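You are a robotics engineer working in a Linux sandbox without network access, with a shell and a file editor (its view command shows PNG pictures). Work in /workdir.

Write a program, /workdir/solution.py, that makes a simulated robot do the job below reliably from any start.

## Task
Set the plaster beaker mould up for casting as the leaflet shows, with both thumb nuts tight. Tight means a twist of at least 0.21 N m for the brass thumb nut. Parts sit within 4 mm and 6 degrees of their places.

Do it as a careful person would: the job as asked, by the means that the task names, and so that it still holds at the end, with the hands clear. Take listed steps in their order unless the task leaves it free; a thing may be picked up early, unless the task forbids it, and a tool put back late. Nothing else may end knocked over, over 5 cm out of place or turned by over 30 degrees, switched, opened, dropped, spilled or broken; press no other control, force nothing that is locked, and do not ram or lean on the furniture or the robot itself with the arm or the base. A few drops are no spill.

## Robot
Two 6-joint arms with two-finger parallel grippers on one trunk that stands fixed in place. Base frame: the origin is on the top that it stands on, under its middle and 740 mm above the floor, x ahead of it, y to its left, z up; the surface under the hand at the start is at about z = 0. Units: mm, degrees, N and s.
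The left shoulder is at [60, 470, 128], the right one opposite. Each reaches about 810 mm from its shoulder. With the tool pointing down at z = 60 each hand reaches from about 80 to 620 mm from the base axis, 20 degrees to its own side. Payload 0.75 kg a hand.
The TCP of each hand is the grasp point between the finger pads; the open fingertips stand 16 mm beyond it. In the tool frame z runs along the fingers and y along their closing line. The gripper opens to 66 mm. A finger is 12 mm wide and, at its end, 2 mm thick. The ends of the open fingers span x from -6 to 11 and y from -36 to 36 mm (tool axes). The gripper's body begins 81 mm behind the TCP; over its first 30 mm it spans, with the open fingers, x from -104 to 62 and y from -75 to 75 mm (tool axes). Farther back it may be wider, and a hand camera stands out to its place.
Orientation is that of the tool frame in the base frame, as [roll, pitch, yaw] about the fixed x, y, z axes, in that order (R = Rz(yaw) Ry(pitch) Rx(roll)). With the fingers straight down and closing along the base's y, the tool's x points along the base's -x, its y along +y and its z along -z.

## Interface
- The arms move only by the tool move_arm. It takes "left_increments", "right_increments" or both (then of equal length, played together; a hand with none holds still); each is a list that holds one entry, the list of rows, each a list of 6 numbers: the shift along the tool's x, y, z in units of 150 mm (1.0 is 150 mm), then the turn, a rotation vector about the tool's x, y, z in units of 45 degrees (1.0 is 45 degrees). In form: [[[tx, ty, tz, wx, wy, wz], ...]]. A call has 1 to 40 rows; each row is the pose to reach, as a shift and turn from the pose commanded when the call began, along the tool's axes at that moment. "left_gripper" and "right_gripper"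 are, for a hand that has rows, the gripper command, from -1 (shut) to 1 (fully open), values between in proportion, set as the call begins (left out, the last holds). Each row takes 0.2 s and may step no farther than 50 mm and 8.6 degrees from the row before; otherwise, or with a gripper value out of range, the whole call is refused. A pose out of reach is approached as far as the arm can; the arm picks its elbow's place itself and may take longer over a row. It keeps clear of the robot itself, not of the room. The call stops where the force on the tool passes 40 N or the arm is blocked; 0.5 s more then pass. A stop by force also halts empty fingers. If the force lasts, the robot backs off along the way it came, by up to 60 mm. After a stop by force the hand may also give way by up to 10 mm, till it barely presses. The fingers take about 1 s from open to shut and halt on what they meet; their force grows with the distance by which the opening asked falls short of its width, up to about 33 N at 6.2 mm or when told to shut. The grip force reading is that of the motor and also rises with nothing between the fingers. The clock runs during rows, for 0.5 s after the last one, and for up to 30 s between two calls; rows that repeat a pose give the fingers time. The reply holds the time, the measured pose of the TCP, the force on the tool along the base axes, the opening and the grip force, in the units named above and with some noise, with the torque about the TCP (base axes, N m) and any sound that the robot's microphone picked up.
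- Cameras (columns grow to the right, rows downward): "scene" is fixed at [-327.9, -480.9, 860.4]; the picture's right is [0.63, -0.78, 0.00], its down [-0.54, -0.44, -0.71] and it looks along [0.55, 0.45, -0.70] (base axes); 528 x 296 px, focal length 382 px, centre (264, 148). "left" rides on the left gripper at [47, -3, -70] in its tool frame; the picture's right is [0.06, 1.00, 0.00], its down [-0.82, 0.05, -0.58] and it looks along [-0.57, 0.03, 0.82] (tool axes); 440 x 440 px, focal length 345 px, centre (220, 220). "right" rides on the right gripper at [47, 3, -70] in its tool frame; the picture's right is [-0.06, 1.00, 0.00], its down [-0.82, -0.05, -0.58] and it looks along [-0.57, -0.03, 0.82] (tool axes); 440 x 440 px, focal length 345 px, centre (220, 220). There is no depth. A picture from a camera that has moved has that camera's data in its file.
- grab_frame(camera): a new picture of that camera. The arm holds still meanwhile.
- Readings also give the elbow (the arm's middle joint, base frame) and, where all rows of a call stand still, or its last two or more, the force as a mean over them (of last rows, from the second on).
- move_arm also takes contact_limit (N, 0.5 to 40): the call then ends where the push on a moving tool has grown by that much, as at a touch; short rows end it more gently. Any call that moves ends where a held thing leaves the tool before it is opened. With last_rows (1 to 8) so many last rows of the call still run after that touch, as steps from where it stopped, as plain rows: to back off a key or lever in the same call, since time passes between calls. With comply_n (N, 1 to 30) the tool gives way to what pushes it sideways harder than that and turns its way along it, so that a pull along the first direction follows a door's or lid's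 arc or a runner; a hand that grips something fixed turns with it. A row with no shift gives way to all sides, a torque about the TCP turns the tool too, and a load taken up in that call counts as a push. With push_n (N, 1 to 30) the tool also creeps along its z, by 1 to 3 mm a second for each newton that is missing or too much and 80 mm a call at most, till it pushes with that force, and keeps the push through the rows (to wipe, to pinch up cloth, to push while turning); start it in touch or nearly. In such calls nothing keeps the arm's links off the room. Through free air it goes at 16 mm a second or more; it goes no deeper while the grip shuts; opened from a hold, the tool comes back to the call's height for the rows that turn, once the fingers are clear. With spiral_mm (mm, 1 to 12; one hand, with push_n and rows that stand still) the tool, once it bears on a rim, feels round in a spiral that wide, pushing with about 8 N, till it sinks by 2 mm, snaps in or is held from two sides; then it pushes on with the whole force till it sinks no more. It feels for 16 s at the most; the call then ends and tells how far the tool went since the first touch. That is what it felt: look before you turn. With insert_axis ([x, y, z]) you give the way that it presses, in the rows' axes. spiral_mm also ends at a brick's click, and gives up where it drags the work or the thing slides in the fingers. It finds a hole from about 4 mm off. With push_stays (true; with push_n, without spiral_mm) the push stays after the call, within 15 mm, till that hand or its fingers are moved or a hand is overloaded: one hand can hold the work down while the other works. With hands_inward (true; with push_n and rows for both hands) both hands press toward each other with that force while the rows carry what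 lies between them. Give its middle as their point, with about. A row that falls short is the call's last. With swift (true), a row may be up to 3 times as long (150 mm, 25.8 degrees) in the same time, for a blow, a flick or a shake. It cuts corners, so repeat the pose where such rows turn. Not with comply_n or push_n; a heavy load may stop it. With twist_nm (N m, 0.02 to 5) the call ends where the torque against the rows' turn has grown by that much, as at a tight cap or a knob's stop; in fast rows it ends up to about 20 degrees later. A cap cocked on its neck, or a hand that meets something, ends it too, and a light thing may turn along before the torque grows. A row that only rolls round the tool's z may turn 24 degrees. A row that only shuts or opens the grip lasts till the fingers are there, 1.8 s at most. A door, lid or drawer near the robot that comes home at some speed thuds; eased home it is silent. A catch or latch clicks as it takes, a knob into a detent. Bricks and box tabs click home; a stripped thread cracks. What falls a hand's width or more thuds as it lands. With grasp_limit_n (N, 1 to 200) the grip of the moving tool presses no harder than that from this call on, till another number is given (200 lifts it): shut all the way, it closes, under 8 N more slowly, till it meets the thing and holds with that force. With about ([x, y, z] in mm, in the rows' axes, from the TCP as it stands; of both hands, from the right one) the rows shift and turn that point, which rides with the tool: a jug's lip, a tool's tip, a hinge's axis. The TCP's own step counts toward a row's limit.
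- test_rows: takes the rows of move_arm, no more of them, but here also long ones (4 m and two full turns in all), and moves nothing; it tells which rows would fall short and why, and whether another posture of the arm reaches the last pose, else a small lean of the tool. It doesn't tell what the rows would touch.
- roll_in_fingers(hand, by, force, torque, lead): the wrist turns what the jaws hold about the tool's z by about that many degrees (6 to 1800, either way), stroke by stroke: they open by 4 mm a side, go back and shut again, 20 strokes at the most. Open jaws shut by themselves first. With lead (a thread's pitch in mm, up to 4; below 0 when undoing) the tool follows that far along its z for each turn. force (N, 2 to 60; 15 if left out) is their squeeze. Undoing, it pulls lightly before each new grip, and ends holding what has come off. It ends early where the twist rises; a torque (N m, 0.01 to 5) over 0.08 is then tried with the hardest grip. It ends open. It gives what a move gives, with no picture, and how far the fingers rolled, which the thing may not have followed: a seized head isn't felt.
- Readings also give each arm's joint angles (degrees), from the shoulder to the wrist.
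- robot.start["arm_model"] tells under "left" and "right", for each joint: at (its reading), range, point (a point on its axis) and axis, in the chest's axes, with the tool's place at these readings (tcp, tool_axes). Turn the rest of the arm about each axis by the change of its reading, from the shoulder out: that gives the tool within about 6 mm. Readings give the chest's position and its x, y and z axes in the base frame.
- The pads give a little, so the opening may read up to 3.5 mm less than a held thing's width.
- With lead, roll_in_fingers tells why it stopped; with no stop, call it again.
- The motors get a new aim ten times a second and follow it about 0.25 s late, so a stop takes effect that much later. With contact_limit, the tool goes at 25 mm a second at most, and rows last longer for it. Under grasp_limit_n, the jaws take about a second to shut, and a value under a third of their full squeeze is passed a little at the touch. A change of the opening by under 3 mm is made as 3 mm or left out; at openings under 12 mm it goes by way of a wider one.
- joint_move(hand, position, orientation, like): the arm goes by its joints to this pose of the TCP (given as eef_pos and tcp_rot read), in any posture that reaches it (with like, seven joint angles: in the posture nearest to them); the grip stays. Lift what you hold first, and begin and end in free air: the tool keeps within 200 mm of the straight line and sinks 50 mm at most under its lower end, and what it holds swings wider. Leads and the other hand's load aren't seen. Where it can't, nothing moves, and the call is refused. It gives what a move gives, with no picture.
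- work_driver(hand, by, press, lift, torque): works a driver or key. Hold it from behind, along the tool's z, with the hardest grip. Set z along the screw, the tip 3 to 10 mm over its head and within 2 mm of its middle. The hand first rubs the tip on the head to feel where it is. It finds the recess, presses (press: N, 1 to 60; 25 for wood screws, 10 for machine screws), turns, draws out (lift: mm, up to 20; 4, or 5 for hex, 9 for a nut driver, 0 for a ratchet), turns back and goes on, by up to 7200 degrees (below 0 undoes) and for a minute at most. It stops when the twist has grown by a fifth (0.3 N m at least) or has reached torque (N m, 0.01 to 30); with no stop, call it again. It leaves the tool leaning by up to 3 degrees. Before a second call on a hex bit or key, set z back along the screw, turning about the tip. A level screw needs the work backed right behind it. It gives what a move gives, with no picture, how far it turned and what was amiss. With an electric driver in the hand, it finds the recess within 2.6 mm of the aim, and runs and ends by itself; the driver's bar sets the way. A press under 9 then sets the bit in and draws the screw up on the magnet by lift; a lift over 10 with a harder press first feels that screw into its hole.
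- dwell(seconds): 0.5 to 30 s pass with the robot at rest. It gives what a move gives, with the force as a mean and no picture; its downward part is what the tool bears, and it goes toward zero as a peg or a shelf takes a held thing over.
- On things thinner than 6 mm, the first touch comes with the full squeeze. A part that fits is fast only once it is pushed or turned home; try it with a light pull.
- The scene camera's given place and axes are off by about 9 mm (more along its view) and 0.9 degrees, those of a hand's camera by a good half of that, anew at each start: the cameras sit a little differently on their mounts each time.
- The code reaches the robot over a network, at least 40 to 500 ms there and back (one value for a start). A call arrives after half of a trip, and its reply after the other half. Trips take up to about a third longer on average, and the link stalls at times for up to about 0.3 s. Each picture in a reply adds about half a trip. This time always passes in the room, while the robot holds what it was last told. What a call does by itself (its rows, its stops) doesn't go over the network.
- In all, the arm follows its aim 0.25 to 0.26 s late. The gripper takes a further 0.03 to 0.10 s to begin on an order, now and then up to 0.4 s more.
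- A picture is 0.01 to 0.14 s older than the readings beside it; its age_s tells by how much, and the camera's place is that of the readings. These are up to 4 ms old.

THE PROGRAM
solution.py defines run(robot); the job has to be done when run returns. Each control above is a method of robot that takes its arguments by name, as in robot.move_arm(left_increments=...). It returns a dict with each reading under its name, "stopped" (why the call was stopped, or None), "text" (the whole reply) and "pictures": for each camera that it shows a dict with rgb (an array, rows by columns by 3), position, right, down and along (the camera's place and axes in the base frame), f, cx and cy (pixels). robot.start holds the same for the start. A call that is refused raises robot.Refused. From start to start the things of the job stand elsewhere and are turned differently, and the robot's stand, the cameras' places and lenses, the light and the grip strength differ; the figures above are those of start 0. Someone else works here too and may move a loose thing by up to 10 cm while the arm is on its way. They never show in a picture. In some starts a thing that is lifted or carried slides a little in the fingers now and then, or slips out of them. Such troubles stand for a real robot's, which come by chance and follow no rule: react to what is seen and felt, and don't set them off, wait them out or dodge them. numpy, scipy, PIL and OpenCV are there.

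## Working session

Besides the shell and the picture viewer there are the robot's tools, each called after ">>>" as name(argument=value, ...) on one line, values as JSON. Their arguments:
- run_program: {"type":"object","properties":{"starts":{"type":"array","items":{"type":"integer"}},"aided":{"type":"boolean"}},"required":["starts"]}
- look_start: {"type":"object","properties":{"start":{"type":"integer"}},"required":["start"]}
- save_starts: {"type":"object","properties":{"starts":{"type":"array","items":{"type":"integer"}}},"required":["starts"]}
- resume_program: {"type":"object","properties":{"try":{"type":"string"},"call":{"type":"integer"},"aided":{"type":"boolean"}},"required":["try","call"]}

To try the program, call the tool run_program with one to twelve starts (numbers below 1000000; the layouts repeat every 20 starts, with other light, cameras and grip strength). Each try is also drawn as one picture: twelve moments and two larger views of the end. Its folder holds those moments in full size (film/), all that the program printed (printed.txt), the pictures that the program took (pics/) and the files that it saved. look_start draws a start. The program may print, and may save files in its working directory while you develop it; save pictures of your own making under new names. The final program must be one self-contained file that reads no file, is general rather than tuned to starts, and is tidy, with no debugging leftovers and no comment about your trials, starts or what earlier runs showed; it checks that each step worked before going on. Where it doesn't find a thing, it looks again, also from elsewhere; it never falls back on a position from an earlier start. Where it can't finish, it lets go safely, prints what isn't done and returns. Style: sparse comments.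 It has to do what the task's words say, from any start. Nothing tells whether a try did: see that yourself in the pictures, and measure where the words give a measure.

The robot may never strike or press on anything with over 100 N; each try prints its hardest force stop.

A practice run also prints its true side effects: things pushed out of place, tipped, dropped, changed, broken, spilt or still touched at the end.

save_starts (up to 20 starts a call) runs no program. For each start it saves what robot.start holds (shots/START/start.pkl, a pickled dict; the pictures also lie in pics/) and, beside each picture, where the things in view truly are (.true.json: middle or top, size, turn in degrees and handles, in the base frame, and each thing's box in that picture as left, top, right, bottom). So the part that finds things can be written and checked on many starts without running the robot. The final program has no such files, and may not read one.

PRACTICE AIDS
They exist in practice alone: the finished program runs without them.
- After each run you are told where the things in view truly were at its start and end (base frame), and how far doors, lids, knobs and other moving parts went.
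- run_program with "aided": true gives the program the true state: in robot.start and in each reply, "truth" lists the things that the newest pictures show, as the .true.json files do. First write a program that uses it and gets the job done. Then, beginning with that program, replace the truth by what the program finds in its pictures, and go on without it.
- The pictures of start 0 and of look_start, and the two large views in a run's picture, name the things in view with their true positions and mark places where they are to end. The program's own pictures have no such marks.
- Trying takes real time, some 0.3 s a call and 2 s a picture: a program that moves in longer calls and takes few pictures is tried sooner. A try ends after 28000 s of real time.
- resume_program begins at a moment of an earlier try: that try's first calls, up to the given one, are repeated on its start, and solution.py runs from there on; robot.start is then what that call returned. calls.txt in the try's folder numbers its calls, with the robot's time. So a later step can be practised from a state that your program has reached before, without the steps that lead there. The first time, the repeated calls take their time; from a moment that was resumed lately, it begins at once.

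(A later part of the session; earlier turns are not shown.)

```bash
cd /workdir; cat src/i_job.py
```

```text
# ---------------------------------------------------------------- the job

# Each step's part, its seat on the base, and the earlier steps whose parts it has to line up with.
STEPS = {
    "foot block": ("foot block", pose((0, 0, 22)), []),
    "rear half": ("half", pose((0, 0, 42)), ["foot block"]),
    "front half": ("half", pose((0, 0, 42), (0, 0, 180)), ["rear half"]),
    "hoop": ("hoop", pose((0, 0, 90)), ["rear half", "front half"]),
    "collar": ("collar", pose((0, 0, 108)), ["rear half", "front half"]),
    "bar": ("bar", pose((0, 0, 141.5)), []),
    "first nut": ("nut", pose((STUD_X, 0, 161)), []),
    "second nut": ("nut", pose((-STUD_X, 0, 161)), []),
    "funnel": ("funnel", pose((0, 0, 133.5)), ["bar"]),
}
PITCH, THREAD, TIGHT, WRIST_FRICTION = 1.25, 7.5, 0.21, 0.06
SEATED, FLUSH, PERCHED, MOST_TRIES = 3.3, 1.1, 25.5, 30


class Job(Scout):
    """Takes the steps in their order. A step is done once its part is seen on its seat."""

    def __init__(self, hands):
        super().__init__(hands)
        self.parts = {step: Part(name) for step, (name, _, _) in STEPS.items()}
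        self.done, self.tries, self.presses = set(), Counter(), 0

    def pending(self):
        return [step for step in STEPS if step not in self.done]

    def goal(self, step):
        _, seat, guides = STEPS[step]
        offsets = [between(self.base.pose, self.parts[guide].pose @ inv(STEPS[guide][1])) for guide in guides]
        return self.base.pose @ nudge(np.mean(offsets or [np.zeros(6)], 0) * (1, 1, 0, 0, 0, 1)) @ seat

    def offset(self, step):
        """How far the worst point of a step's part is beside and above its seat."""
        part, goal = self.parts[step], self.goal(step)
        off = apply(part.nearest_twin(goal), part.shape.outer) - apply(goal, part.shape.outer)
        return norm(off[:, :2], axis=1).max(), off[:, 2].max()

    def take(self, hand, part, pinch, grip):
        views = []
        for height in (56, 0):
            self.go(hand, hand.leaning(raised(backed(part.pose @ grip, APPROACH), height)), opening=pinch.opening)
            views.append(hand.look())
            fit = self.track(part, views[-1], [(3, 4), (9, 6, 0.1)])
            if fit.quality < 0.45 + 0.17 * ramp(norm(fit.x[:3]), 10, 25):
                part.lost = True
                raise Trouble(f"the {part.name} isn't where it was")
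            part.put(fit.pose)
        both = self.refit(part, views, 2, 3)
        part.put(self.levelled(both if both.quality > fit.quality - 0.15 else fit, self.besides(part)))
        hand.slide(backed(part.pose @ grip, APPROACH - 8))
        hand.slide(part.pose @ grip, 8)
        part.pinch = pinch
        hand.grip(0, grasp_limit_n=part.kind.squeeze)
        if not max(2, pinch.width - 6) < hand.width < min(pinch.width + 9, pinch.opening - 4):
            hand.grip(pinch.opening)
            part.lost = True
            part.failures.append((hand, grip))
            raise Trouble(f"the grip missed the {part.name}")
        hand.held = part
        part.put(part.pose, hand.tool)
        part.local[1, 3] -= (part.local @ grip)[1, 3]
        self.lift(hand, hand.tool())

    def lift(self, hand, start, height=26):
        """Lifts the held part. A half that comes up with the hoop is set back and shaken off."""
        halves = [self.parts[step] for step in STEPS["hoop"][2] if hand.held.shape is HOOP and hand.held.bottom > 80]
        ajar = halves and not self.flush()
        for size in (2.5, 4, 4):
            hand.slide(raised(start, height), 10)
            view = hand.look()
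            fits = [self.refit(half, [view], 2, 2, [raised(half.pose, height)]) for half in halves]
            if not any(fit.count > 50 and fit.pose[2, 3] > half.bottom + height / 2 for fit, half in zip(fits, halves)):
                self.see_held(hand, view)
                if ajar:
                    raise Trouble("the halves stand ajar")
                return
            _log("half hangs", loud=1)
            hand.slide(raised(start, 2), 5)
            hand.wiggle(size, 2)
            ajar = True
        self.release(hand)
        self.presses = 0
        raise Trouble("a half is wedged in the hoop")

    def see_held(self, hand, view):
        """Brings the held part's place in the grip up to date. It may have slid or swung between the pads."""
        part, pad = hand.held, pose((2.7, 0, 9))
        ways = between(part.local, pad @ nudge(np.diag([0.5, 0, 4, 0, 1.2, 0])) @ inv(pad) @ part.local)
        fit = self.track(part, view, [(0.5, 0.8), (0.5, 0.8, 0.025), (2, 3, 0.06), (5, 10, 0.1)], ways)
        _log("held %.2f" % fit.quality, fit.doubt[0, 0] ** .5, fit.x.round(1), fit=fit)
        if fit.quality < 0.35:
            raise Trouble(f"the {hand.held.name} doesn't show in the grip")
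        hand.held.put(fit.pose, hand.tool)

    def release(self, hand):
        part, hand.held = hand.held, None
        part.put(part.pose)
        hand.relax()
        hand.grip(part.pinch.opening)
        hand.slide(hand.tool(hand.leaning(backed(hand.tool(), APPROACH - 4))))

    def lay(self, hand, spot=None):
        """Lays the held part on a free spot."""
        part = hand.held
        grip, cost = inv(part.local), np.inf
        if spot is not None:
            costs = self.effort(hand, part, spot @ part.kind.twins @ grip, part.pinch.opening, floor=0, spare=0)
            cost, spot = costs.min(), spot @ part.kind.twins[costs.argmin()]
        if np.isinf(cost):
            cost, spot = self.laying(hand, part, self.places(part, [hand], 8), grip, part.pinch.opening)
        if np.isinf(cost):
            raise Trouble(f"there is no place to lay the {part.name}")
        self.go(hand, hand.leaning(raised(spot @ grip, 22)))
        self.set_down(hand, spot @ grip, 8)

    def set_down(self, hand, T, height):
        part = hand.held
        hand.slide(raised(T, height), 8)
        hand.lower(lambda height: raised(T, height), part.local[:3, 3], 0, np.inf, -16)
        self.release(hand)
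        part.lost = tilt(part.pose) > 8 or abs(part.bottom - BOARD_TOP) > 5

    def seat(self, hand, step):
        part, kind = hand.held, hand.held.kind
        costs = self.seating(hand, part, self.goal(step), inv(part.local), -1)[:, 0]
        if np.isinf(costs.min()):
            raise Trouble(f"the {part.name} can't be seated in this grip")
        rolls = hand.solve(self.goal(step) @ kind.twins @ inv(part.local))[:, 5]
        twin = kind.twins[np.argmin(costs + abs(rolls - hand.joints[5]) / 60)]
        way, slant = kind.approach(twin @ inv(part.local))
        heights, asides, manner = [0], [0], {"entry": kind.entry}
        if part.shape is HALF:
            heights, asides, manner = (4, 13, 25, 40), (-1, 2.5, 2.5, 9), {"entry": 3}
        elif part.shape is HOOP:
            heights, asides = (30, 32.5), (-0.3, 1.7)
            manner = {"entry": 27, "wiggles": [2, 3], "stride": 1.6, "push": 4}

        def tool(height):
            lift = pose(way * np.interp(height, heights, asides) + height * UP)
            return self.goal(step) @ lift @ slant @ twin @ inv(part.local)

        self.go(hand, hand.leaning(tool(kind.entry + HOVER + (18 if part.shape is HALF else 12))))
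        for _ in range(4):
            self.see_seating(hand, step)
            hand.slide(tool(kind.entry + HOVER), 8)
            hand.lower(tool, part.local[:3, 3], home=kind.drop + SEATED, until=kind.drop or -10, **manner)
            self.see_seating(hand, step)
            _log("low", np.round(self.offset(step), 1), between(self.goal(step), part.pose @ inv(twin)).round(1))
            if kind.drop or self.offset(step)[1] < 5.5:
                self.presses = 0
                return self.release(hand)
            hand.relax()
            hand.wiggle(1.5, -6)
            hand.slide(tool(kind.entry + HOVER + 6), 6)
        raise Trouble(f"the {part.name} doesn't go home")

    def see_seating(self, hand, step):
        view = hand.look()
        self.see_held(hand, view)
        self.calibration.see_base(view, self.besides(self.base))
        self.review(STEPS[step][2], [view])

    def press(self, hoop):
        """Presses the high side of a stuck hoop down with the shut fingertips."""
        slope, perched = hoop.pose[2, :2], self.offset("hoop")[1] > PERCHED
        place = np.array([40 * slope[0] / max(norm(slope), 0.04), np.copysign(46.5, slope[1]), 18])
        top, opposite = point(hoop.pose, place), point(hoop.pose, place * (-1, -1, 1))
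        tip = np.array([2.7, 0, FINGER_TIP])
        T = pose(top + 20 * UP) @ spin(2, heading(hoop.pose) + np.array([90, 270])) @ DOWN @ pose(-tip)
        options = [(hand, q) for hand in self.hands for q in hand.leaning(T)]
        costs = [self.effort(hand, hoop, raised(hand.tool(q[None]), -20), 0, 0, spare=0)[0] for hand, q in options]
        if np.isinf(min(costs)):
            raise Trouble("no hand can press the hoop")
        hand, q = options[np.argmin(costs)]
        T = pose(top - point(hand.tool(q), tip)) @ hand.tool(q)
        self.go(hand, hand.leaning(raised(T, 25)), opening=0)
        hand.slide(raised(T, 7), 8)
        depth = max(opposite[2] - 10, self.goal("hoop")[2, 3] + 19) - top[2]
        home, push = (-3, 3) if perched else (np.inf, 9)
        hand.lower(lambda height: raised(T, height), tip, 2, home, depth, push=push)
        self.presses += 1
        hand.slide(raised(T, 15))
        return hand

    def see_hoop(self, hoop, views):
        """The hoop's fit on the halves, and its worth. Their edges can pass for its own, so its colour decides."""
        def overlap(poses):
            return np.mean([view.overlap(HOOP, back @ poses, screens) for view, back, screens in fits[0].views], 0)

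        fits = [self.refit(hoop, views, *span) for span in [(2, 3), (4, 9)]]
        grid = nudge(list(product([0], [0], range(0, 28, 3), range(-8, 9, 4), (-6, 0, 6), [0])))
        grid = self.goal("hoop") @ pose(HOOP.middle) @ grid @ pose(-HOOP.middle)
        fits += [Fit(HOOP, views, T, fits[0].doubt, self.besides(hoop)).adjust((8, 5, 3, 2))
                 for T in grid[np.argsort(-overlap(grid))[:6]]]
        worths = ramp(overlap([fit.pose for fit in fits]), 0.1, 0.95) * [fit.quality + 0.1 for fit in fits]
        return fits[worths.argmax()], worths.max()

    def inspect(self, hand, step):
        """Looks at a part on the base, and from a second side if it isn't plainly home."""
        part, views = self.parts[step], []
        top = point(self.goal(step), part.shape.middle * (1, 1, 2))
        part.lost = True
        for _ in range(2):
            views += self.another_view(hand, part, top, max(170, part.shape.size), views)
            if not views:
                break
            self.calibration.loosen(0.4, 0.2)
            self.calibration.see_base(views[-1], self.besides(self.base) + [part])
            goal = self.goal(step)
            part.put(part.nearest_twin(goal))
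            if part.shape is HOOP:
                fit, worth = self.see_hoop(part, views)
            else:
                fit = self.refit(part, views, 2, 3, blend(part.pose, goal, [0.5, 1]))
                worth = fit.quality
            part.put(fit.pose, self.base.frame)
            part.lost = worth < GOOD_FIT
            self.review(STEPS[step][2], views)
            _log("saw %.2f" % worth, np.round(self.offset(step), 1), "bulge %.1f" % self.bulge() if step in ("front half", "hoop") else "", fit=fit)
            if self.seated(step) and part.shape is not HOOP:
                break

    def bulge(self):
        """How much wider or longer than a closed pair the halves stand at their top."""
        top = HALF.solids[1].hi
        corners = np.vstack([apply(inv(self.goal("hoop")) @ self.parts[step].pose, top * [(-1, 1, 1), (1, 1, 1)])
                             for step in STEPS["hoop"][2]])
        return (np.ptp(corners, axis=0) - 2 * top)[:2].max()

    def flush(self):
        beside, above = self.offset("hoop")
        return beside < 7 and above < PERCHED or self.bulge() < FLUSH + min(0.15 * self.tries["front half"], 1)

    def snug(self, step):
        """Whether a half stands so near the boss and its mate that the hoop can go on."""
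        if step == "rear half" and between(self.goal(step), self.parts[step].pose)[1] < 1.4 + 0.2 * self.tries[step]:
            return True
        return self.flush()

    def seated(self, step):
        part, (beside, above) = self.parts[step], self.offset(step)
        above -= np.clip(0.5 * (self.presses - 6), 0, 1.5) * (part.shape is HOOP)
        beside /= 2 if part.shape is NUT else 1
        return not part.lost and max(beside, above) < SEATED and (part.shape is not HALF or self.snug(step))

    def pressable(self, hoop):
        """Whether the hoop is round the halves, or so nearly that a few presses may rock it on."""
        (beside, above), slant = self.offset("hoop"), tilt(hoop.pose)
        hopeful = slant < 14 and self.presses < (7 if self.flush() else 2)
        return beside < 7 and above < PERCHED + min(slant, 10) * hopeful

    def settle(self, step):
        part = self.parts[step]
        part.put(upright(part.nearest_twin(self.goal(step)), part.shape.hi * UP), self.base.frame)

    def review(self, steps, views):
        """Brings the poses of these steps' seated parts up to date."""
        for step in steps:
            fit = self.refit(self.parts[step], views, 1.2, 0.8)
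            _log("review", step, "%.2f" % fit.quality, fit.count, fit.x.round(1))
            if fit.count > 50 and fit.quality > GOOD_FIT:
                self.parts[step].put(fit.pose)
                self.settle(step)

    def tighten(self, step):
        """Turns a nut down in strokes, in small steps near the bar, till two readings show the twist asked for."""
        nut = self.parts[step]
        hand, grip, sweep = self.plan_strokes(nut)
        pinch, twists = nut.kind.pinches[0], [0, 0]

        def tool(angle, height=0):
            return raised(nut.pose, height) @ spin(2, -angle) @ grip

        def turn(start, end):
            hand.follow(hand.solve(tool(np.linspace(start, end, int(abs(end - start) / 7.6) + 2)[1:])))
            return end

        def tight():
            second, first = sorted(twists)[-2:]
            plain = first > TIGHT + 0.13 and second > TIGHT - 0.04
            return plain or (first + second) / 2 > TIGHT + max(0.02, 0.12 - 0.006 * len(twists))

        self.go(hand, hand.leaning(tool(0, 30)), opening=pinch.opening)
        seen = self.refit(nut, [hand.look()], 1.5, 0.2)
        nut.put(pose(seen.pose[:3, 3]) @ spin(2, heading(nut.pose)), self.base.frame)
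        hand.slide(tool(0, 18))
        hand.slide(tool(0), 6)
        for _ in range(int(1.5 * THREAD / PITCH * 360 / sweep) + 4):
            hand.grip(0, grasp_limit_n=nut.kind.squeeze)
            angle, strained = 0, 0
            while angle < sweep and strained < 5 and pinch.width - 3 < hand.width < pinch.width + 3 and not tight():
                room = (self.offset(step)[1] + THREAD) * (len(twists) < 3)
                stride = 4 if strained else 45 if room > 3.8 else 20 if room > 2.6 else 8
                angle = turn(angle, min(sweep, angle + stride))
                twist = hand.torque[2] - WRIST_FRICTION
                strained = strained + 1 if twist > 0.1 or strained > 1 else 0
                twists += [twist] * (strained > 0)
            hand.relax()
            hand.grip(pinch.opening)
            nut.put(raised(nut.pose, -PITCH * angle / 360), self.base.frame)
            _log("stroke", hand.side, round(tilt(grip @ DOWN)), angle, nut.local[2, 3].round(1), (100 * np.array(twists[2:])).round().astype(int), loud=tight())
            if tight():
                return hand
            if angle < sweep and not strained or len(twists) > 30:
                break
            turn(angle, 0)
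            if hand.tool()[2, 3] < tool(0)[2, 3] - 2:
                hand.slide(tool(0))
        raise Trouble("the nut doesn't come tight")

    def swap(self, step):
        """Lets a step use the other part of its kind, if neither is on the base yet."""
        for other in self.pending()[1:2]:
            if STEPS[other][0] == STEPS[step][0] and self.offset(step)[0] > 40:
                self.parts[step], self.parts[other] = self.parts[other], self.parts[step]

    def advance(self, step):
        """Does the next thing that a step needs."""
        part = self.parts[step]
        on_top = [later for later in self.pending()[1:] if self.offset(later)[0] < 60 and self.parts[later].bottom > 45]
        if self.seated(step):
            self.settle(step)
            if part.shape is NUT:
                hand = self.tighten(step)
                self.calibration.loosen(2, 1.5)
                self.inspect(hand, step)
                if part.lost or self.offset(step)[1] > SEATED - THREAD:
                    raise Trouble("the nut isn't down on the bar")
            _log("DONE", step)
            self.done.add(step)
        elif step == "front half" and not self.snug("rear half"):
            _log("UNDO rear", loud=1)
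            self.done.discard("rear half")
        elif on_top:
            hand, pinch, grip, _ = self.plan(self.parts[on_top[-1]], self.goal(on_top[-1]))
            self.take(hand, self.parts[on_top[-1]], pinch, grip)
            self.lay(hand)
        elif part.shape is HOOP and self.pressable(part):
            self.inspect(self.press(part), step)
        else:
            try:
                hand, pinch, grip, spot = self.plan(part, self.goal(step))
            except Trouble:
                self.swap(step)
                raise
            _log("plan", hand.side, "lean %d" % tilt(part.pose @ grip @ DOWN), "" if spot is None else "relay %d" % tilt(spot))
            self.take(hand, part, pinch, grip)
            if spot is None:
                self.seat(hand, step)
                self.inspect(hand, step)
            else:
                self.lay(hand, spot)

    def let_go(self):
        """Lays down what a hand still holds: on a free spot, or else right below."""
        for hand in [hand for hand in self.hands if hand.held]:
            part = hand.held
            for spot_wanted in (True, False):
                height = part.bottom - BOARD_TOP
                if hand.held and hand.width > max(2, part.pinch.width / 3):
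                    part.failures.append((hand, inv(part.local)))
                    with suppress(Trouble):
                        self.lay(hand) if spot_wanted else self.set_down(hand, raised(hand.tool(), -height), height)
            if hand.held:
                part.put(raised(part.pose, -0.8 * height))
                hand.held, part.lost = None, True

    def take_stock(self):
        """Finds what is lost, and undoes the last steps if their parts have been knocked off their seats."""
        views = self.check_base()
        for step, part in self.parts.items():
            if part.lost and self.offset(step)[0] < 10:
                self.inspect(views[-1].arm, step)
        for part in [part for part in self.parts.values() if part.lost]:
            self.relocate(part)
            _log("found", part.middle.round().astype(int), round(tilt(part.pose)), loud=1)
        for step in reversed([step for step in STEPS if step in self.done]):
            part = self.parts[step]
            if part.shape is not NUT and self.refit(part, views, 1, 0.7).quality < GOOD_FIT:
                self.inspect(views[-1].arm, step)
            self.review([step], views)
            if not self.seated(step):
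                _log("UNDO", step, loud=1)
                self.done.discard(step)
                if part.lost:
                    self.relocate(part)
            if step != "front half" and max(self.offset(step)) < 10:
                break

    def look_round(self):
        views = self.survey()
        self.find_parts(views, list(self.parts.values()))
        self.find_label(views)

    def work(self):
        self.look_round()
        while self.pending():
            step = self.pending()[0]
            self.tries[step] += 1
            self.spare = max(0, 3 - self.tries[step] // 4)
            if self.tries[step] > MOST_TRIES:
                raise Trouble(f"the {step} can't be brought home")
            try:
                if any(part.lost for part in self.parts.values()):
                    self.take_stock()
                step = self.pending()[0]
                self.advance(step)
            except (Trouble, ValueError) as trouble:
                _log(*_why(), loud=1)
                self.let_go()
                self.parts[step].lost = True
                self.tries[step] += MOST_TRIES // 2 if isinstance(trouble, Knock) else 1


def run(robot):
    hands = [Hand(robot, side) for side in ("left", "right")]
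    hands[0].other, hands[1].other = hands[::-1]
    job = Job(hands)
    for action in (job.work, job.let_go, *(partial(job.park, hand) for hand in hands)):
        try:
            action()
        except Exception as trouble:
            _log(_tb.format_exc() * (not isinstance(trouble, Trouble)), loud=1)
            print(f"Stopped: {trouble}.")
    print(f"Not done: {', '.join(job.pending())}." if job.pending() else "The mould is set up.")
```

```bash
cd /workdir; cat src/a_geometry.py src/e_hand.py; cat /tmp/t.py
```

```text
"""Sets the plaster beaker mould up in the leaflet's order. Units: mm, degrees, N, N m."""
from collections import Counter
from contextlib import suppress
from copy import copy
from functools import cached_property, partial
from itertools import product

import cv2
import numpy as np
from numpy.linalg import inv, norm
from scipy.spatial.transform import Rotation

UP, FLAT = np.array([0.0, 0.0, 1.0]), np.array([1.0, 1.0, 0.0])


class Trouble(Exception):
    """A step did not work."""


class Knock(Trouble):
    """An arm met something that wasn't expected there."""


# ---------------------------------------------------------------- poses

def pose(position=(0, 0, 0), turn=(0, 0, 0)):
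    position, turn = np.broadcast_arrays(np.array(position, float), np.radians(turn))
    T = np.zeros(position.shape[:-1] + (4, 4))
    T[..., :3, :3] = Rotation.from_rotvec(turn.reshape(-1, 3).copy()).as_matrix().reshape(turn.shape + (3,))
    T[..., :3, 3] = position
    T[..., 3, 3] = 1
    return T


def spin(axis, degrees):
    a = np.radians(degrees)
    i, j = (axis + 1) % 3, (axis + 2) % 3
    T = np.zeros(np.shape(a) + (4, 4))
    T[..., axis, axis] = T[..., 3, 3] = 1
    T[..., i, i] = T[..., j, j] = np.cos(a)
    T[..., j, i], T[..., i, j] = np.sin(a), -np.sin(a)
    return T


def nudge(x):
    x = np.asarray(x, float)
    return pose(x[..., :3], x[..., 3:])


def between(A, B):
    """The shift and turn that take pose A to pose B, in A's axes."""
    D = inv(A) @ B
    turn = Rotation.from_matrix(D[..., :3, :3].reshape(-1, 3, 3)).as_rotvec(degrees=True)
    return np.concatenate([D[..., :3, 3], turn.reshape(D.shape[:-2] + (3,))], -1)


def apply(T, points):
    return np.asarray(points) @ np.swapaxes(T[..., :3, :3], -1, -2) + T[..., None, :3, 3]


def point(T, p):
    return T[..., :3, :3] @ np.asarray(p, float) + T[..., :3, 3]


def raised(T, height):
    return pose(np.multiply.outer(height, UP)) @ T


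def backed(T, length):
    return T @ pose(np.multiply.outer(length, -UP))


def unit(v):
    return v / (norm(v, axis=-1, keepdims=True) + 1e-9)


def heading(T):
    return np.degrees(np.arctan2(T[..., 1, 0], T[..., 0, 0]))


def tilt(T):
    return np.degrees(np.arccos(np.clip(T[..., 2, 2], -1, 1)))


def camera_pose(picture):
    axes = np.array([picture["right"], picture["down"], picture["along"]]).T
    return pose(picture["position"], Rotation.from_matrix(axes).as_rotvec(degrees=True))


DOWN = spin(1, 180)


def blend(A, B, shares):
    return A @ nudge(np.asarray(shares)[:, None] * between(A, B))


def eased(steps):
    t = np.arange(1, steps + 1) / steps
    return t * t * (3 - 2 * t) * 0.8 + 0.2 * t


class Hand(Arm):
    """Moves one arm. Its joints sag, and stick until the command leads them by a certain angle."""

    def __init__(self, robot, side):
        super().__init__(side, robot.start)
        self.robot, self.other, self.held = robot, None, None
        self.aim, self.aim_known = self.forward(self.joints), False
        self.learnt = np.zeros((2, 6))

    def lead(self, q, way):
        """How far the command has to lie from the joints q to move them that way."""
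        load = np.sin(np.radians(q[..., 1:2] + self.crook)) * np.eye(6)[1]
        sag, stick = (0, 0.76, 0.3, 0, 0.05, 0) + 1.2 * load, (0.18, 0.8, 0.35, 0.1, 0.2, 0.2) + 0.5 * load
        if self.held:
            fore = np.sin(np.radians(q[..., 1:2] + q[..., 2:3]))
            sag = sag + self.held.kind.weight * (0.06 * load + fore * (0, 0.06, 0.02, 0, 0, 0))
        return self.learnt[0] - sag + way * (stick + self.learnt[1])

    def call(self, control, **arguments):
        try:
            reply = getattr(self.robot, control)(**arguments)
        except self.robot.Refused as refusal:
            raise Trouble(f"a move was refused: {refusal}") from refusal
        self.read(reply)
        self.other.read(reply)
        return reply

    def take_aim(self):
        """Makes the commanded pose known, in free air."""
        T = self.forward(self.joints + self.lead(self.joints, 0))
        self.call("joint_move", hand=self.side, position=T[:3, 3].tolist(), like=self.angles,
                  orientation=Rotation.from_matrix(T[:3, :3]).as_euler("xyz", degrees=True).tolist())
        self.aim, self.aim_known = T, True

    def play(self, aims, opening=None, **options):
        if opening is not None:
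            options[self.side + "_gripper"] = float(np.clip(opening / WIDEST * 2 - 1, -1, 1))
        rows = []
        for A, B in zip([self.aim, *aims], aims):
            change = between(A, B)
            steps = int(max(norm(change[:3]) / 48, norm(change[3:]) / 8.3)) + 1
            rows += list(blend(A, B, np.arange(1, steps + 1) / steps))
        while rows:
            changes = between(self.aim, np.array(rows[:40]))
            count = np.argmax(np.r_[norm(changes[:, 3:], axis=1) > 168, True])
            options[self.side + "_increments"] = [(changes[:count] / np.repeat([150, 45], 3)).tolist()]
            reply = self.call("move_arm", **options)
            self.aim, rows = rows[count - 1], rows[count:]
            if reply["stopped"] or "out of reach" in reply["text"]:
                for hand in (self, self.other):
                    hand.aim, hand.aim_known = hand.forward(hand.joints), False
                reason = str(reply["stopped"] or "a pose was out of reach")
                raise (Knock if "force" in reason or "block" in reason else Trouble)(reason)

    def follow(self, path, **options):
        """Goes through a list of joint readings."""
        path = np.vstack([self.joints, path])
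        if not self.reaches(path[-1], -2) or self.reaches(self.joints) and not self.reaches(path, -3).all():
            raise Trouble(f"a place is out of the {self.side} arm's reach")
        ways = np.sign(np.diff(path, axis=0))
        ways = np.vstack([ways[0], ways])
        before = self.inverse(self.aim)
        commands = np.where(np.ptp(path, axis=0) > 0.03, path + self.lead(path, ways), before)
        slack = abs(commands[0] - before).max() > 0.8
        rest = norm(np.ptp(path, axis=0)) > 3
        self.play(self.forward([*commands[0 if slack else 1:], *[commands[-1]] * int(rest)]), **options)
        moved = abs(path[-1] - path[max(0, len(path) - 3)]) > 0.03
        surprise = np.clip(path[-1] - self.joints, -0.5, 0.5) * moved
        self.learnt[0] = self.learnt[0] * (0.7 if rest else 1) + 0.3 * surprise
        self.learnt[1] = np.clip(self.learnt[1] + 0.08 * surprise * ways[-1], -0.1, 0.5)

    def swing(self, *legs, pace=40, **options):
        """Goes along legs of joint readings, slowing down at the end of each."""
        path = [self.joints]
        for leg in filter(len, legs):
            corners = np.vstack([path[-1], leg])
            T = self.forward(np.linspace(corners[:-1], corners[1:], 9))
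            change = between(T[:-1], T[1:])
            way = np.r_[0, np.maximum(norm(change[..., :3], axis=2), 5 * norm(change[..., 3:], axis=2)).sum(0).cumsum()]
            if way[-1] > 0.5:
                stops = way[-1] * eased(int(1.3 * way[-1] / pace) + 2)
                path += list(np.transpose([np.interp(stops, way, joint) for joint in corners.T]))
        self.follow(path[1:] or path, **options)

    def slide(self, T, pace=15, **options):
        """Goes along a straight line to the true pose T."""
        change = between(self.tool(), T)
        steps = int(1.3 * max(norm(change[:3]), 2 * norm(change[3:])) / pace) + 1
        self.follow(self.solve(blend(self.tool(), T, eased(steps))), **options)

    def steer(self, miss):
        """The shift of the command that takes a small miss out. The waist's slack has to be crossed for it."""
        frame = spin(2, self.joints[0])[:3, :3]
        out, aside, _ = miss @ frame
        way = np.sign(aside) * (abs(aside) > 0.3)
        slack = np.radians(self.joints[0] + 0.15 * way - self.inverse(self.aim)[0])
        slack *= norm((self.aim[:3, 3] - self.shoulder)[:2])
        return frame @ (0.7 * out, way * max(way * (aside + slack), 0.7 * abs(aside)), 0)

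    def wiggle(self, size, down):
        """Sinks while the wrist circles and twists, so that a part that bears on a rim finds its way in."""
        a = np.linspace(0, 4 * np.pi, 17)[1:]
        turns = np.c_[np.zeros((16, 3)), np.cos(a), np.sin(a), 1.6 * np.sin(1.5 * a)]
        turns *= np.degrees(size / self.hand) * np.minimum(1, 2 * np.sin(a / 4))[:, None]
        self.play(self.forward(self.inverse(raised(self.aim, -down * a / a[-1])) + turns))

    def lower(self, target, tip, entry, home, until, wiggles=(1.8, 3, 4.5), push=1.5, stride=2.5):
        """Steps down through the poses target(height), to the height until or till it bears with that push.

        Above the height entry, the tool's point tip is kept on its way. Held up above the height home, it wiggles.
        """
        heights, free, wiggles = [np.inf, np.inf], [self.force[2]], list(wiggles)
        for _ in range(70):
            height = (point(self.tool(), tip) - point(target(0), tip))[2]
            heights.append(height)
            bears = self.force[2] - np.median(free) > push + (0 if heights[-3] - height < 0.6 * stride else 8.5)
            if height < until + 0.5 or bears and (height < home or not wiggles):
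                return
            if bears:
                self.wiggle(wiggles.pop(0), 1)
                continue
            moving = heights[-2] - height > 0.4 * stride
            free += [self.force[2]] * int(moving)
            down = 2 * stride if home + 6 < height < entry - 6 else np.clip(height - until, 1.5, stride)
            miss = np.clip(point(target(height - down), tip) - point(self.tool(), tip), -2, 2)
            self.play([pose(self.steer(miss) * (moving and height > entry - 1) - down * UP) @ self.aim])

    def relax(self):
        self.play([self.forward(self.joints + self.lead(self.joints, 0))])

    def grip(self, opening, **options):
        self.play([self.aim] * 4, opening, **options)
        for _ in range(4):
            before = self.width
            if abs(before - opening) > 3:
                self.call("dwell", seconds=0.5)
            if abs(self.width - before) < 1:
                return

    def look(self):
        view = View(self, self.robot.grab_frame(camera=self.side)["pictures"][self.side])
        self.joints = view.joints
        return view

    def posture(self, bearing, radius, height, lean):
        """Joints for a pose around the shoulder; the bearing counts toward the other arm."""
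        turn = spin(2, -np.sign(self.shoulder[1]) * bearing)
        return self.inverse(pose(self.shoulder * FLAT) @ turn @ pose((radius, 0, height)) @ spin(1, -lean) @ DOWN)


def test(J):
    p=J.parts['rear half']
    def tr(h,t):
        h.look();print(t,[(x['centre'],x['tilt']) for x in _L[-1][2]['truth'] if 'half' in x['name'] and x['centre'][2]<85],end=' ')
    def release(hand):
        part, hand.held = hand.held, None
        part.put(part.pose);hand.relax();tr(hand,'\nheld')
        hand.grip(part.pinch.opening);tr(hand,'open');T=hand.tool()
        for d in (10,20,30):
            hand.slide(pose(-d*T[:3,2]*FLAT)@T);tr(hand,d)
    J.release=release
    for k in range(2):
        try:
            h,pinch,grip,spot=J.plan(p,J.base.pose@STEPS['front half'][1]);J.take(h,p,pinch,grip);J.lay(h,spot)
        except Trouble as e:print(e);J.let_go()
        J.relocate(p)
        if tilt(p.pose)<10:break
```

```bash
cd /workdir; cat src/g_plan.py
```

```text
# ---------------------------------------------------------------- parts

HOVER, APPROACH, RELAY_COST = 10, 34, 12
FROM_BELOW, FROM_BESIDE = pose(), spin(0, 90)


class Pinch:
    """One way to grip a part. A place is the part's point at the fingers' point pad, and the tool's heading there."""

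    def __init__(self, places, width, opening, lean=36, pad=(2.7, 0, 11), facing=DOWN):
        self.width, self.opening = width, opening
        options = list(product(places, (0, 180), range(-lean, lean + 1, 6)))
        self.grips = np.array([pose(at) @ spin(2, turn) @ facing @ spin(2, roll) @ spin(1, lean) @ inv(pose(pad))
                               for (*at, turn), roll, lean in options])
        self.costs = np.array([abs(lean / 14) ** 2.7 + (point(spin(2, -turn), at)[0] / 15) ** 2
                               for (*at, turn), _, lean in options])


class Kind:
    """How a part is handled. The first pinch seats it, the others are for righting it.

    Entry is the height above its seat from which its neighbours guide it, drop that at which it is let go.
    Rests are the spans of tilt at which it may be laid down. Held top to bottom, it is tipped upright by the sway.
    """

    def __init__(self, shape, symmetry, pinches, entry, rests, drop=0, weight=0.5, squeeze=200, sway=36):
        self.shape, self.pinches, self.rests, self.sway = shape, pinches, rests, sway
        self.entry, self.drop, self.weight, self.squeeze = entry, drop, weight, squeeze
        self.twins = spin(2, np.arange(symmetry) * 360 / symmetry)
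        self.turns = np.arange(0, 360 / symmetry, 5) if symmetry <= 2 else np.zeros(1)

    def approach(self, grips):
        """The side from which the part comes to its seat, and its slant: a half foot ahead, the hoop far wall first."""
        if self.shape is HOOP:
            way = -np.round(grips[..., :3, 3] / (75, 60, np.inf))
            wall = pose(-way * HOOP.holes[0].hi)
            return way, wall @ pose(turn=5.5 * np.cross(UP, way)) @ inv(wall)
        return (np.array([0, 1, 0]), spin(0, -1.2)) if self.shape is HALF else (np.zeros(3), pose())


KINDS = {
    "foot block": Kind(FOOT, 2, [Pinch([(0, 0, 27, turn) for turn in range(0, 180, 10)], 49, 66)],
                       8, [(0, 20)], weight=3.0),
    "half": Kind(HALF, 1, [Pinch([(0, 32.2, 69, 0)], 14, 34, 48, (2.4, 0, 3)),
                           Pinch([(38 * s, 5, 36, 180) for s in SIDES], 29, 46, 48,
                                 facing=FROM_BESIDE @ spin(2, 90)),
                           Pinch([(0, 39, 24.2, 0)], 48, 63, 6, (2.7, 0, 15), FROM_BESIDE)]
                 + [Pinch([(44 * s, 22, 34, 0)], 44, 60, 48, facing=spin(1, -90 * s)) for s in SIDES],
                 13, [(0, 14), (80, 100)], weight=2.8, sway=64),
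    "hoop": Kind(HOOP, 2, [Pinch([(x, 43, 15, 0) for x in (-20, 0, 20)]
                                 + [(53, y, 15, 90) for y in (-24, 0, 24)], 6, 22),
                           Pinch([(0, 42, 9, 0), (52, 0, 9, -90)], 18, 36, facing=FROM_BESIDE)],
                 37, [(0, 58)], drop=19.5),
    "collar": Kind(COLLAR, 24, [Pinch([(0, 24.2, 28, 0)], 21, 37, 48, (2.5, 0, 6)),
                                Pinch([(0, 0, 3, 0)], 48, 64, 54, (2.7, 0, 13), FROM_BELOW),
                                Pinch([(0, 31, 21, 0)], 22, 38, facing=FROM_BESIDE)],
                   10, [(0, 58), (80, 103)], weight=1.4),
    "bar": Kind(BAR, 2, [Pinch([(x, 0, 7.5, 0) for x in range(0, 46, 15)], 44, 60),
                         Pinch([(0, 17, 6, 0)], 12, 30, facing=FROM_BESIDE)], 36.5, [(0, 58)]),
    "nut": Kind(NUT, 24, [Pinch([(0, 0, 11.5, 0)], 29, 44, 60, (0, 0, 9)),
                          Pinch([(0, 0, 9, 0)], 29, 44, 54, (2.7, 0, 12), FROM_BELOW),
                          Pinch([(0, 0, 11.5, 0)], 29, 44, 12, (0, 0, 9), spin(1, 102)),
                          Pinch([(0, 0, 8.5, 0)], 17, 32, 18, facing=FROM_BESIDE)], 17, [(0, 58), (80, 103)]),
    "funnel": Kind(FUNNEL, 24, [Pinch([(0, 0, 46, 0)], 56, 66, 48),
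                                Pinch([(0, 0, 10, 0)], 22, 40, 60, facing=FROM_BELOW)],
                   20, [(0, 7), (66, 110)], squeeze=10),
}


class Part(Thing):
    def __init__(self, name):
        self.name, self.kind, self.lost = name, KINDS[name], True
        self.pinch, self.failures = self.kind.pinches[0], []
        super().__init__(self.kind.shape, pose(-1000 * UP))

    def found(self, where):
        if self.shape in (HOOP, BAR) and tilt(where) > 90:
            where = where @ pose(2 * self.shape.middle) @ spin(0, 180)
        self.put(where)
        self.lost = False

    def distrust(self, hand, pinch):
        """What it costs each of the pinch's grips that the hand has failed with like ones."""
        grips = self.kind.twins[:, None] @ pinch.grips
        return sum(4 * (abs(between(grip, grips)).max(-1) < 15).any(0) for user, grip in self.failures if user is hand)

    def nearest_twin(self, goal):
        """Its pose, turned within its symmetry as near to the goal as it comes."""
        turn, period = heading(inv(self.pose) @ goal), 360 / len(self.kind.twins)
        return self.pose @ spin(2, turn if period < 180 else period * round(turn / period))


# ---------------------------------------------------------------- planning

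def gripper_balls(width):
    """Balls that fill the gripper, as rows of centre (tool frame) and radius."""
    balls = []
    for back in (1, 4, 8, 14, 22, 32, 44, 58, 74):
        flare = min(back, 52)
        radius = 1 + 0.17 * flare
        balls += [(x, side * (width / 2 + 0.09 * flare + radius), FINGER_TIP - back, radius + 0.03 * flare)
                  for x in np.linspace(radius - 2.3 - 0.36 * flare, 7.8 + 0.3 * flare - radius, 3) for side in SIDES]
    balls += [(x, y, -87, 21) for x in (-10, 10) for y in range(-60, 61, 20)]
    balls += [(x, 0, -81, 19) for x in (36, 50)]
    balls += [(x, y, z, 22) for x in (-90, -66) for y in (-11, 11) for z in (-99, -122)]
    return np.array(balls + [(0, 0, z, 45) for z in (-125, -160, -200)])


class Room:
    """The things on the bench, and the ways among them."""

    FAR = 40.0

    def __init__(self, hands):
        self.hands, self.level, self.spare = hands, [], 3
        self.fixtures = [Thing(TRUNK, pose())] + [Thing(COLUMN, pose(hand.shoulder * FLAT)) for hand in hands]
        self.things = []

    def besides(self, *things):
        return [thing for thing in self.things if thing not in things and not thing.lost]

    def gap(self, points, radii, things):
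        """The least distance, up to FAR, from each set of balls to the things."""
        radii = np.broadcast_to(radii, points.shape[:-1])
        gaps = np.full(radii.shape, self.FAR)
        for thing in things + self.fixtures:
            p = apply(inv(thing.pose), points)
            near = np.maximum(thing.shape.lo - p, p - thing.shape.hi).max(-1) - radii < gaps
            if near.any():
                gaps[near] = np.minimum(gaps[near], thing.shape.distance(p[near]) - radii[near])
        return gaps.min(-1)

    def tool_gap(self, T, width, things, floor=0):
        balls = gripper_balls(width)
        points = apply(T, balls[:, :3])
        above = points[..., 2] - balls[:, 3]
        above = np.where(balls[:, 2] < -10, above - BOARD_TOP, self.FAR * (above > floor))
        return np.minimum(self.gap(points, balls[:, 3], things), above.min(-1))

    def arm_gap(self, hand, q):
        """The room around the forearm, the gripper and what it holds, at the joints q."""
        things, T = self.besides(hand.held), hand.tool(q)
        gaps = [self.tool_gap(T, hand.width if hand.held else WIDEST, things),
                self.gap(np.linspace(*hand.links(q)[:2], 8, axis=-2), 35, things)]
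        if hand.held:
            gaps.append(self.gap(apply(T @ hand.held.local, hand.held.shape.outer), 3, things))
        return np.min(gaps, 0)

    def detour(self, hand, stations):
        """The stations of a carry, shifted sideways so that the part passes beside other things and not over them."""
        part, way = hand.held, (stations[-1] - stations[0])[:3, 3] * FLAT
        shifts, aside = np.arange(-180, 181, 15), unit(np.cross(UP, way))
        T = pose(np.outer(shifts, aside)) @ stations[:, None]
        outline = apply(T @ part.local, part.shape.outer)
        outline[..., 2] += BOARD_TOP - outline[..., 2].min(-1, keepdims=True)
        beyond = np.maximum(np.min(self.level, 0) - T[..., :2, 3], T[..., :2, 3] - np.max(self.level, 0)).max(-1)
        prices = 1 + 8 * ramp(self.gap(outline, 0, self.besides(part)), 28, 0) ** 2 + 30 * ramp(beyond, 30, 150) ** 2 \
            + 30 * ~hand.reaches(hand.solve(T), 1) + 30 * ramp(self.tool_gap(raised(T, 60), hand.width, []), 35, 15)
        change = abs(shifts[:, None] - shifts)
        strides = np.hypot(norm(way) / len(stations), change) + 1e4 * (change > 30)
        totals, choices = 1e6 * abs(shifts), []
        for price in prices[1:]:
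            costs = totals + strides * price[:, None]
            totals, choices = costs.min(1), [costs.argmin(1)] + choices
        chosen = [len(shifts) // 2]
        for choice in choices:
            chosen.insert(0, choice[chosen[0]])
        smooth = np.r_[0, np.convolve(shifts[chosen], (0.25, 0.5, 0.25), "valid"), 0]
        return pose(np.outer(smooth, aside)) @ stations

    def route(self, hand, q, roundabout=True):
        """A low way to the joints q that has room, as legs of joints: up, across and down."""
        ends = hand.tool(np.array([hand.joints, q]))
        length = norm(ends[0, :2, 3] - ends[1, :2, 3])
        stations = hand.tool(np.linspace(hand.joints, q, int(max(length / 15, abs(q - hand.joints).max() / 8)) + 2))
        roundabout = roundabout and hand.held and length > 80
        stations = self.detour(hand, stations) if roundabout else stations
        hang = apply(hand.held.local, hand.held.shape.outer) @ -stations[:, 2, :3].T if hand.held else 80
        heights = np.arange(max(ends[:, 2, 3].min(), (BOARD_TOP + 22 + np.max(hang)) * (length > 50)), 400, 12)
        grid = hand.leaning(raised(stations[:, None], heights - stations[:, 2, 3:]))
        rolled_over = abs(grid[..., 5] - hand.solve(stations)[:, 5:]) > 90
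        room = np.where(rolled_over, -np.inf, np.minimum(self.arm_gap(hand, grid), 20))
        level = (room - 0.05 * heights).argmax(1)
        level[[0, -1]] = np.maximum(level[[0, -1]], abs(heights - ends[:, 2, 3:]).argmin(1))
        level = np.max([level, np.r_[level[1:], 0], np.r_[0, level[:-1]]], 0)
        level = np.minimum(np.maximum.accumulate(level), np.maximum.accumulate(level[::-1])[::-1])
        level = abs(np.arange(len(heights)) - level[:, None] + 99 * (room < room.max(1, keepdims=True) - 10)).argmin(1)
        if room[np.arange(len(grid)), level].min() < np.clip(min(room[0].max() - 12, room[-1].max() - 3), -20, 3):
            if roundabout:
                return self.route(hand, q, False)
            raise Trouble("there is no free way")
        up, down = (hand.leaning(raised(T, np.arange(10, heights[k] - T[2, 3], 10)))
                    for T, k in zip(ends, level[[0, -1]]))
        T = hand.tool(grid[np.arange(len(grid)), level])
        T[0], T[-1] = T[0] if len(up) else ends[0], T[-1] if len(down) else ends[1]
        across = hand.solve(np.concatenate([blend(A, B, [0, 0.33, 0.67]) for A, B in zip(T, T[1:])] + [T[-1:]]))
        return up, hand.limited(across), [*down[::-1], q] if len(down) else []

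    def effort(self, hand, part, T, opening, rise=30, floor=BOARD_TOP, spare=None):
        """What it costs to hold the part with the tool at the poses T; infinite where it can't be done."""
        spare = self.spare if spare is None else spare
        q, high = hand.solve(T), hand.solve(raised(T, rise))
        able = hand.reaches(q, spare) & hand.reaches(high, spare) & hand.reaches(hand.solve(backed(T, APPROACH))) \
            & (T[..., 2, 2] < -0.4)
        costs = np.full(able.shape, np.inf)
        if able.any():
            T = T[able]
            ways = np.array([T, raised(T, 15), raised(T, 35), *raised(backed(T, APPROACH), [[0], [30], [60], [95]])])
            gaps = self.tool_gap(ways, opening, self.besides(part), floor)
            gap = np.minimum(gaps[0] + 1.5, gaps[1:].min(0)) + 3 - spare
            costs[able] = np.where(gap > 1, 30 / np.maximum(gap, 1), np.inf) + hand.strain(high[able]) \
                + (tilt(T @ DOWN) / 25) ** 2 + (5 * T[:, 2, 1]) ** 2
        return costs

    def taking(self, hand, part, where, pinch):
        """The effort of taking the part at that pose, by twin and grip."""
        floor = min(apply(where, part.shape.outer)[:, 2].min(), BOARD_TOP)
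        T = where @ part.kind.twins[:, None] @ pinch.grips
        return self.effort(hand, part, T, pinch.opening, floor=floor) + part.distrust(hand, pinch)

    def seating(self, hand, part, goal, grips, spare=None):
        """The effort of seating the part, by twin and grip."""
        kind, grips = part.kind, part.kind.twins[:, None] @ grips
        T = raised(goal, kind.drop) @ kind.approach(grips)[1] @ grips
        return self.effort(hand, part, T, kind.pinches[0].opening, kind.entry + HOVER - kind.drop, spare=spare)

    def places(self, part, hands, count):
        """The roomiest places on the level board in easy reach of the hands, some way apart."""
        low, high = np.min(self.level, 0), np.max(self.level, 0)
        grid = np.array(list(product(*map(np.arange, low - 90, high + 30, (15, 15)), [30])))
        inset = np.minimum(grid[:, :2] - low, high - grid[:, :2]).min(1)
        reach = norm(grid[:, None, :2] - [hand.shoulder[:2] for hand in hands], axis=2)
        merit = self.gap(grid[:, None], (part.shape.hi - part.shape.lo)[1] / 2 + 15, self.besides(part)) \
            + 3 * np.clip(inset, -10, 20) - abs(reach - 400).max(1) / 5 - np.maximum(0, reach.max(1) - 580)
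        places = []
        for _ in range(count):
            places.append(grid[merit.argmax()] * FLAT + BOARD_TOP * UP)
            merit[norm(grid - grid[merit.argmax()], axis=1) < 35] = -np.inf
        return np.array(places)

    def spots(self, part, places, turns):
        """The free poses of the part at the places, turned as given, with what their lack of room costs."""
        outline = apply(turns, part.shape.outer)
        feet = np.c_[outline.mean(1)[:, :2], outline[..., 2].min(1)]
        poses = (pose(places[:, None] - feet) @ turns).reshape(-1, 4, 4)
        gaps = self.gap(apply(poses, np.vstack([part.shape.outer, part.shape.middle])), 0, self.besides(part))
        middles = point(poses, part.shape.middle)[:, :2]
        inset = np.minimum(middles - np.min(self.level, 0), np.max(self.level, 0) - middles).min(1)
        return poses[gaps > 12], 60 / gaps[gaps > 12] + 1.5 * RELAY_COST * ramp(inset[gaps > 12], 20, -10)

    def laying(self, hand, part, places, grip, opening, steepest=180):
        """The cost and the pose of laying the part down in that grip, as nearly upright as can be."""
        sways = part.kind.sway * np.array([-1, 0, 1] if abs(grip[2, 1]) > 0.7 else [0])
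        sway, lean = np.array(list(product(sways, range(-60, 61, 3)))).T
        turns = DOWN @ spin(0, sway) @ spin(1, lean) @ inv(grip)
        rests = part.kind.rests + [(0, 94 - sways.max())] * (len(sways) > 1)
        fitting = np.any([(lo <= tilt(turns)) & (tilt(turns) <= min(hi, steepest)) for lo, hi in rests], 0)
        order = np.argsort((tilt(turns) / 2 + (lean / 25) ** 2)[fitting])
        for turn in turns[fitting][order][:12:2]:
            spots, costs = self.spots(part, places, spin(2, np.arange(0, 360, 30)) @ turn)
            costs = costs + self.effort(hand, part, spots @ grip, opening) + tilt(turn) / 2
            if np.isfinite(costs).any():
                return costs.min(), spots[costs.argmin()]
        return np.inf, None

    def plan(self, part, goal):
        """The hand, the pinch and the grip to take the part with, and a spot to lay it on at first if need be."""
        kind, pinch = part.kind, part.kind.pinches[0]
        takes = [self.taking(hand, part, part.pose, pinch) + pinch.costs for hand in self.hands]
        seats = [self.seating(hand, part, goal, pinch.grips).min(0) for hand in self.hands]
        plans = [(take + seat, hand, pinch, None) for hand, take, seat in zip(self.hands, takes, seats)]

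        def best():
            return min(plans, key=lambda plan: plan[0].min())

        if best()[0].min() > np.min(takes) + np.min(seats + pinch.costs) + RELAY_COST:
            needed = [hand for hand, take, seat in zip(self.hands, takes, seats)
                      if take.min() <= np.min(takes) or (seat + pinch.costs).min() <= np.min(seats + pinch.costs)]
            for spot, cramp in zip(*self.spots(part, self.places(part, needed, 16), spin(2, kind.turns[::6]))):
                there = [self.taking(hand, part, spot, pinch).min(0) for hand in self.hands]
                rest = min(np.min(np.add(there, seats) + pinch.costs),
                           np.min(np.min(there + pinch.costs, 1) + np.min(seats + pinch.costs, 1)) + RELAY_COST)
                rest += RELAY_COST + cramp
                plans += [(take + put + rest, hand, pinch, spot) for hand, take, put in zip(self.hands, takes, there)]
        if best()[0].min() > 5 * RELAY_COST:
            for hand, pinch in product(self.hands, kind.pinches):
                take = self.taking(hand, part, part.pose, pinch) + pinch.costs
                places, steepest = self.places(part, [hand], 6), max(tilt(part.pose) - 30, 4)
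                for k in np.argsort(take.min(0))[:24]:
                    if take[:, k].min() + 2 * RELAY_COST < best()[0].min():
                        cost, spot = self.laying(hand, part, places, pinch.grips[k], pinch.opening, steepest)
                        only = np.where(np.arange(len(pinch.grips)) == k, cost + 2 * RELAY_COST, np.inf)
                        plans.append((take + only, hand, pinch, spot))
        costs, hand, pinch, spot = best()
        if np.isinf(costs.min()):
            raise Trouble(f"no grip takes the {part.name} to its place")
        twin, grip = np.unravel_index(costs.argmin(), costs.shape)
        return hand, pinch, kind.twins[twin] @ pinch.grips[grip], spot

    def plan_strokes(self, nut):
        """The hand, the grip at a stroke's start and the stroke's angle for turning a nut clockwise."""
        twins, pinch, plans = nut.kind.twins, nut.kind.pinches[0], []
        T = nut.pose @ twins[:, None] @ pinch.grips
        for hand, steps in product(self.hands, (12, 8, 6)):
            costs, roll = self.effort(hand, nut, T, pinch.opening, 20, spare=2) + pinch.costs, hand.solve(T)[..., 5]
            costs = np.mean([np.roll(costs, k, 0) for k in range(steps + 1)], 0) + 60 / steps
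            costs[np.roll(roll, steps, 0) < roll] = np.inf
            twin, grip = np.unravel_index(costs.argmin(), costs.shape)
            plans.append((costs.min(), hand, twins[twin] @ pinch.grips[grip], steps * 360 / len(twins)))
        cost, *plan = min(plans, key=lambda plan: plan[0])
        if np.isinf(cost):
            raise Trouble("no hand can turn the nut")
        return plan
```

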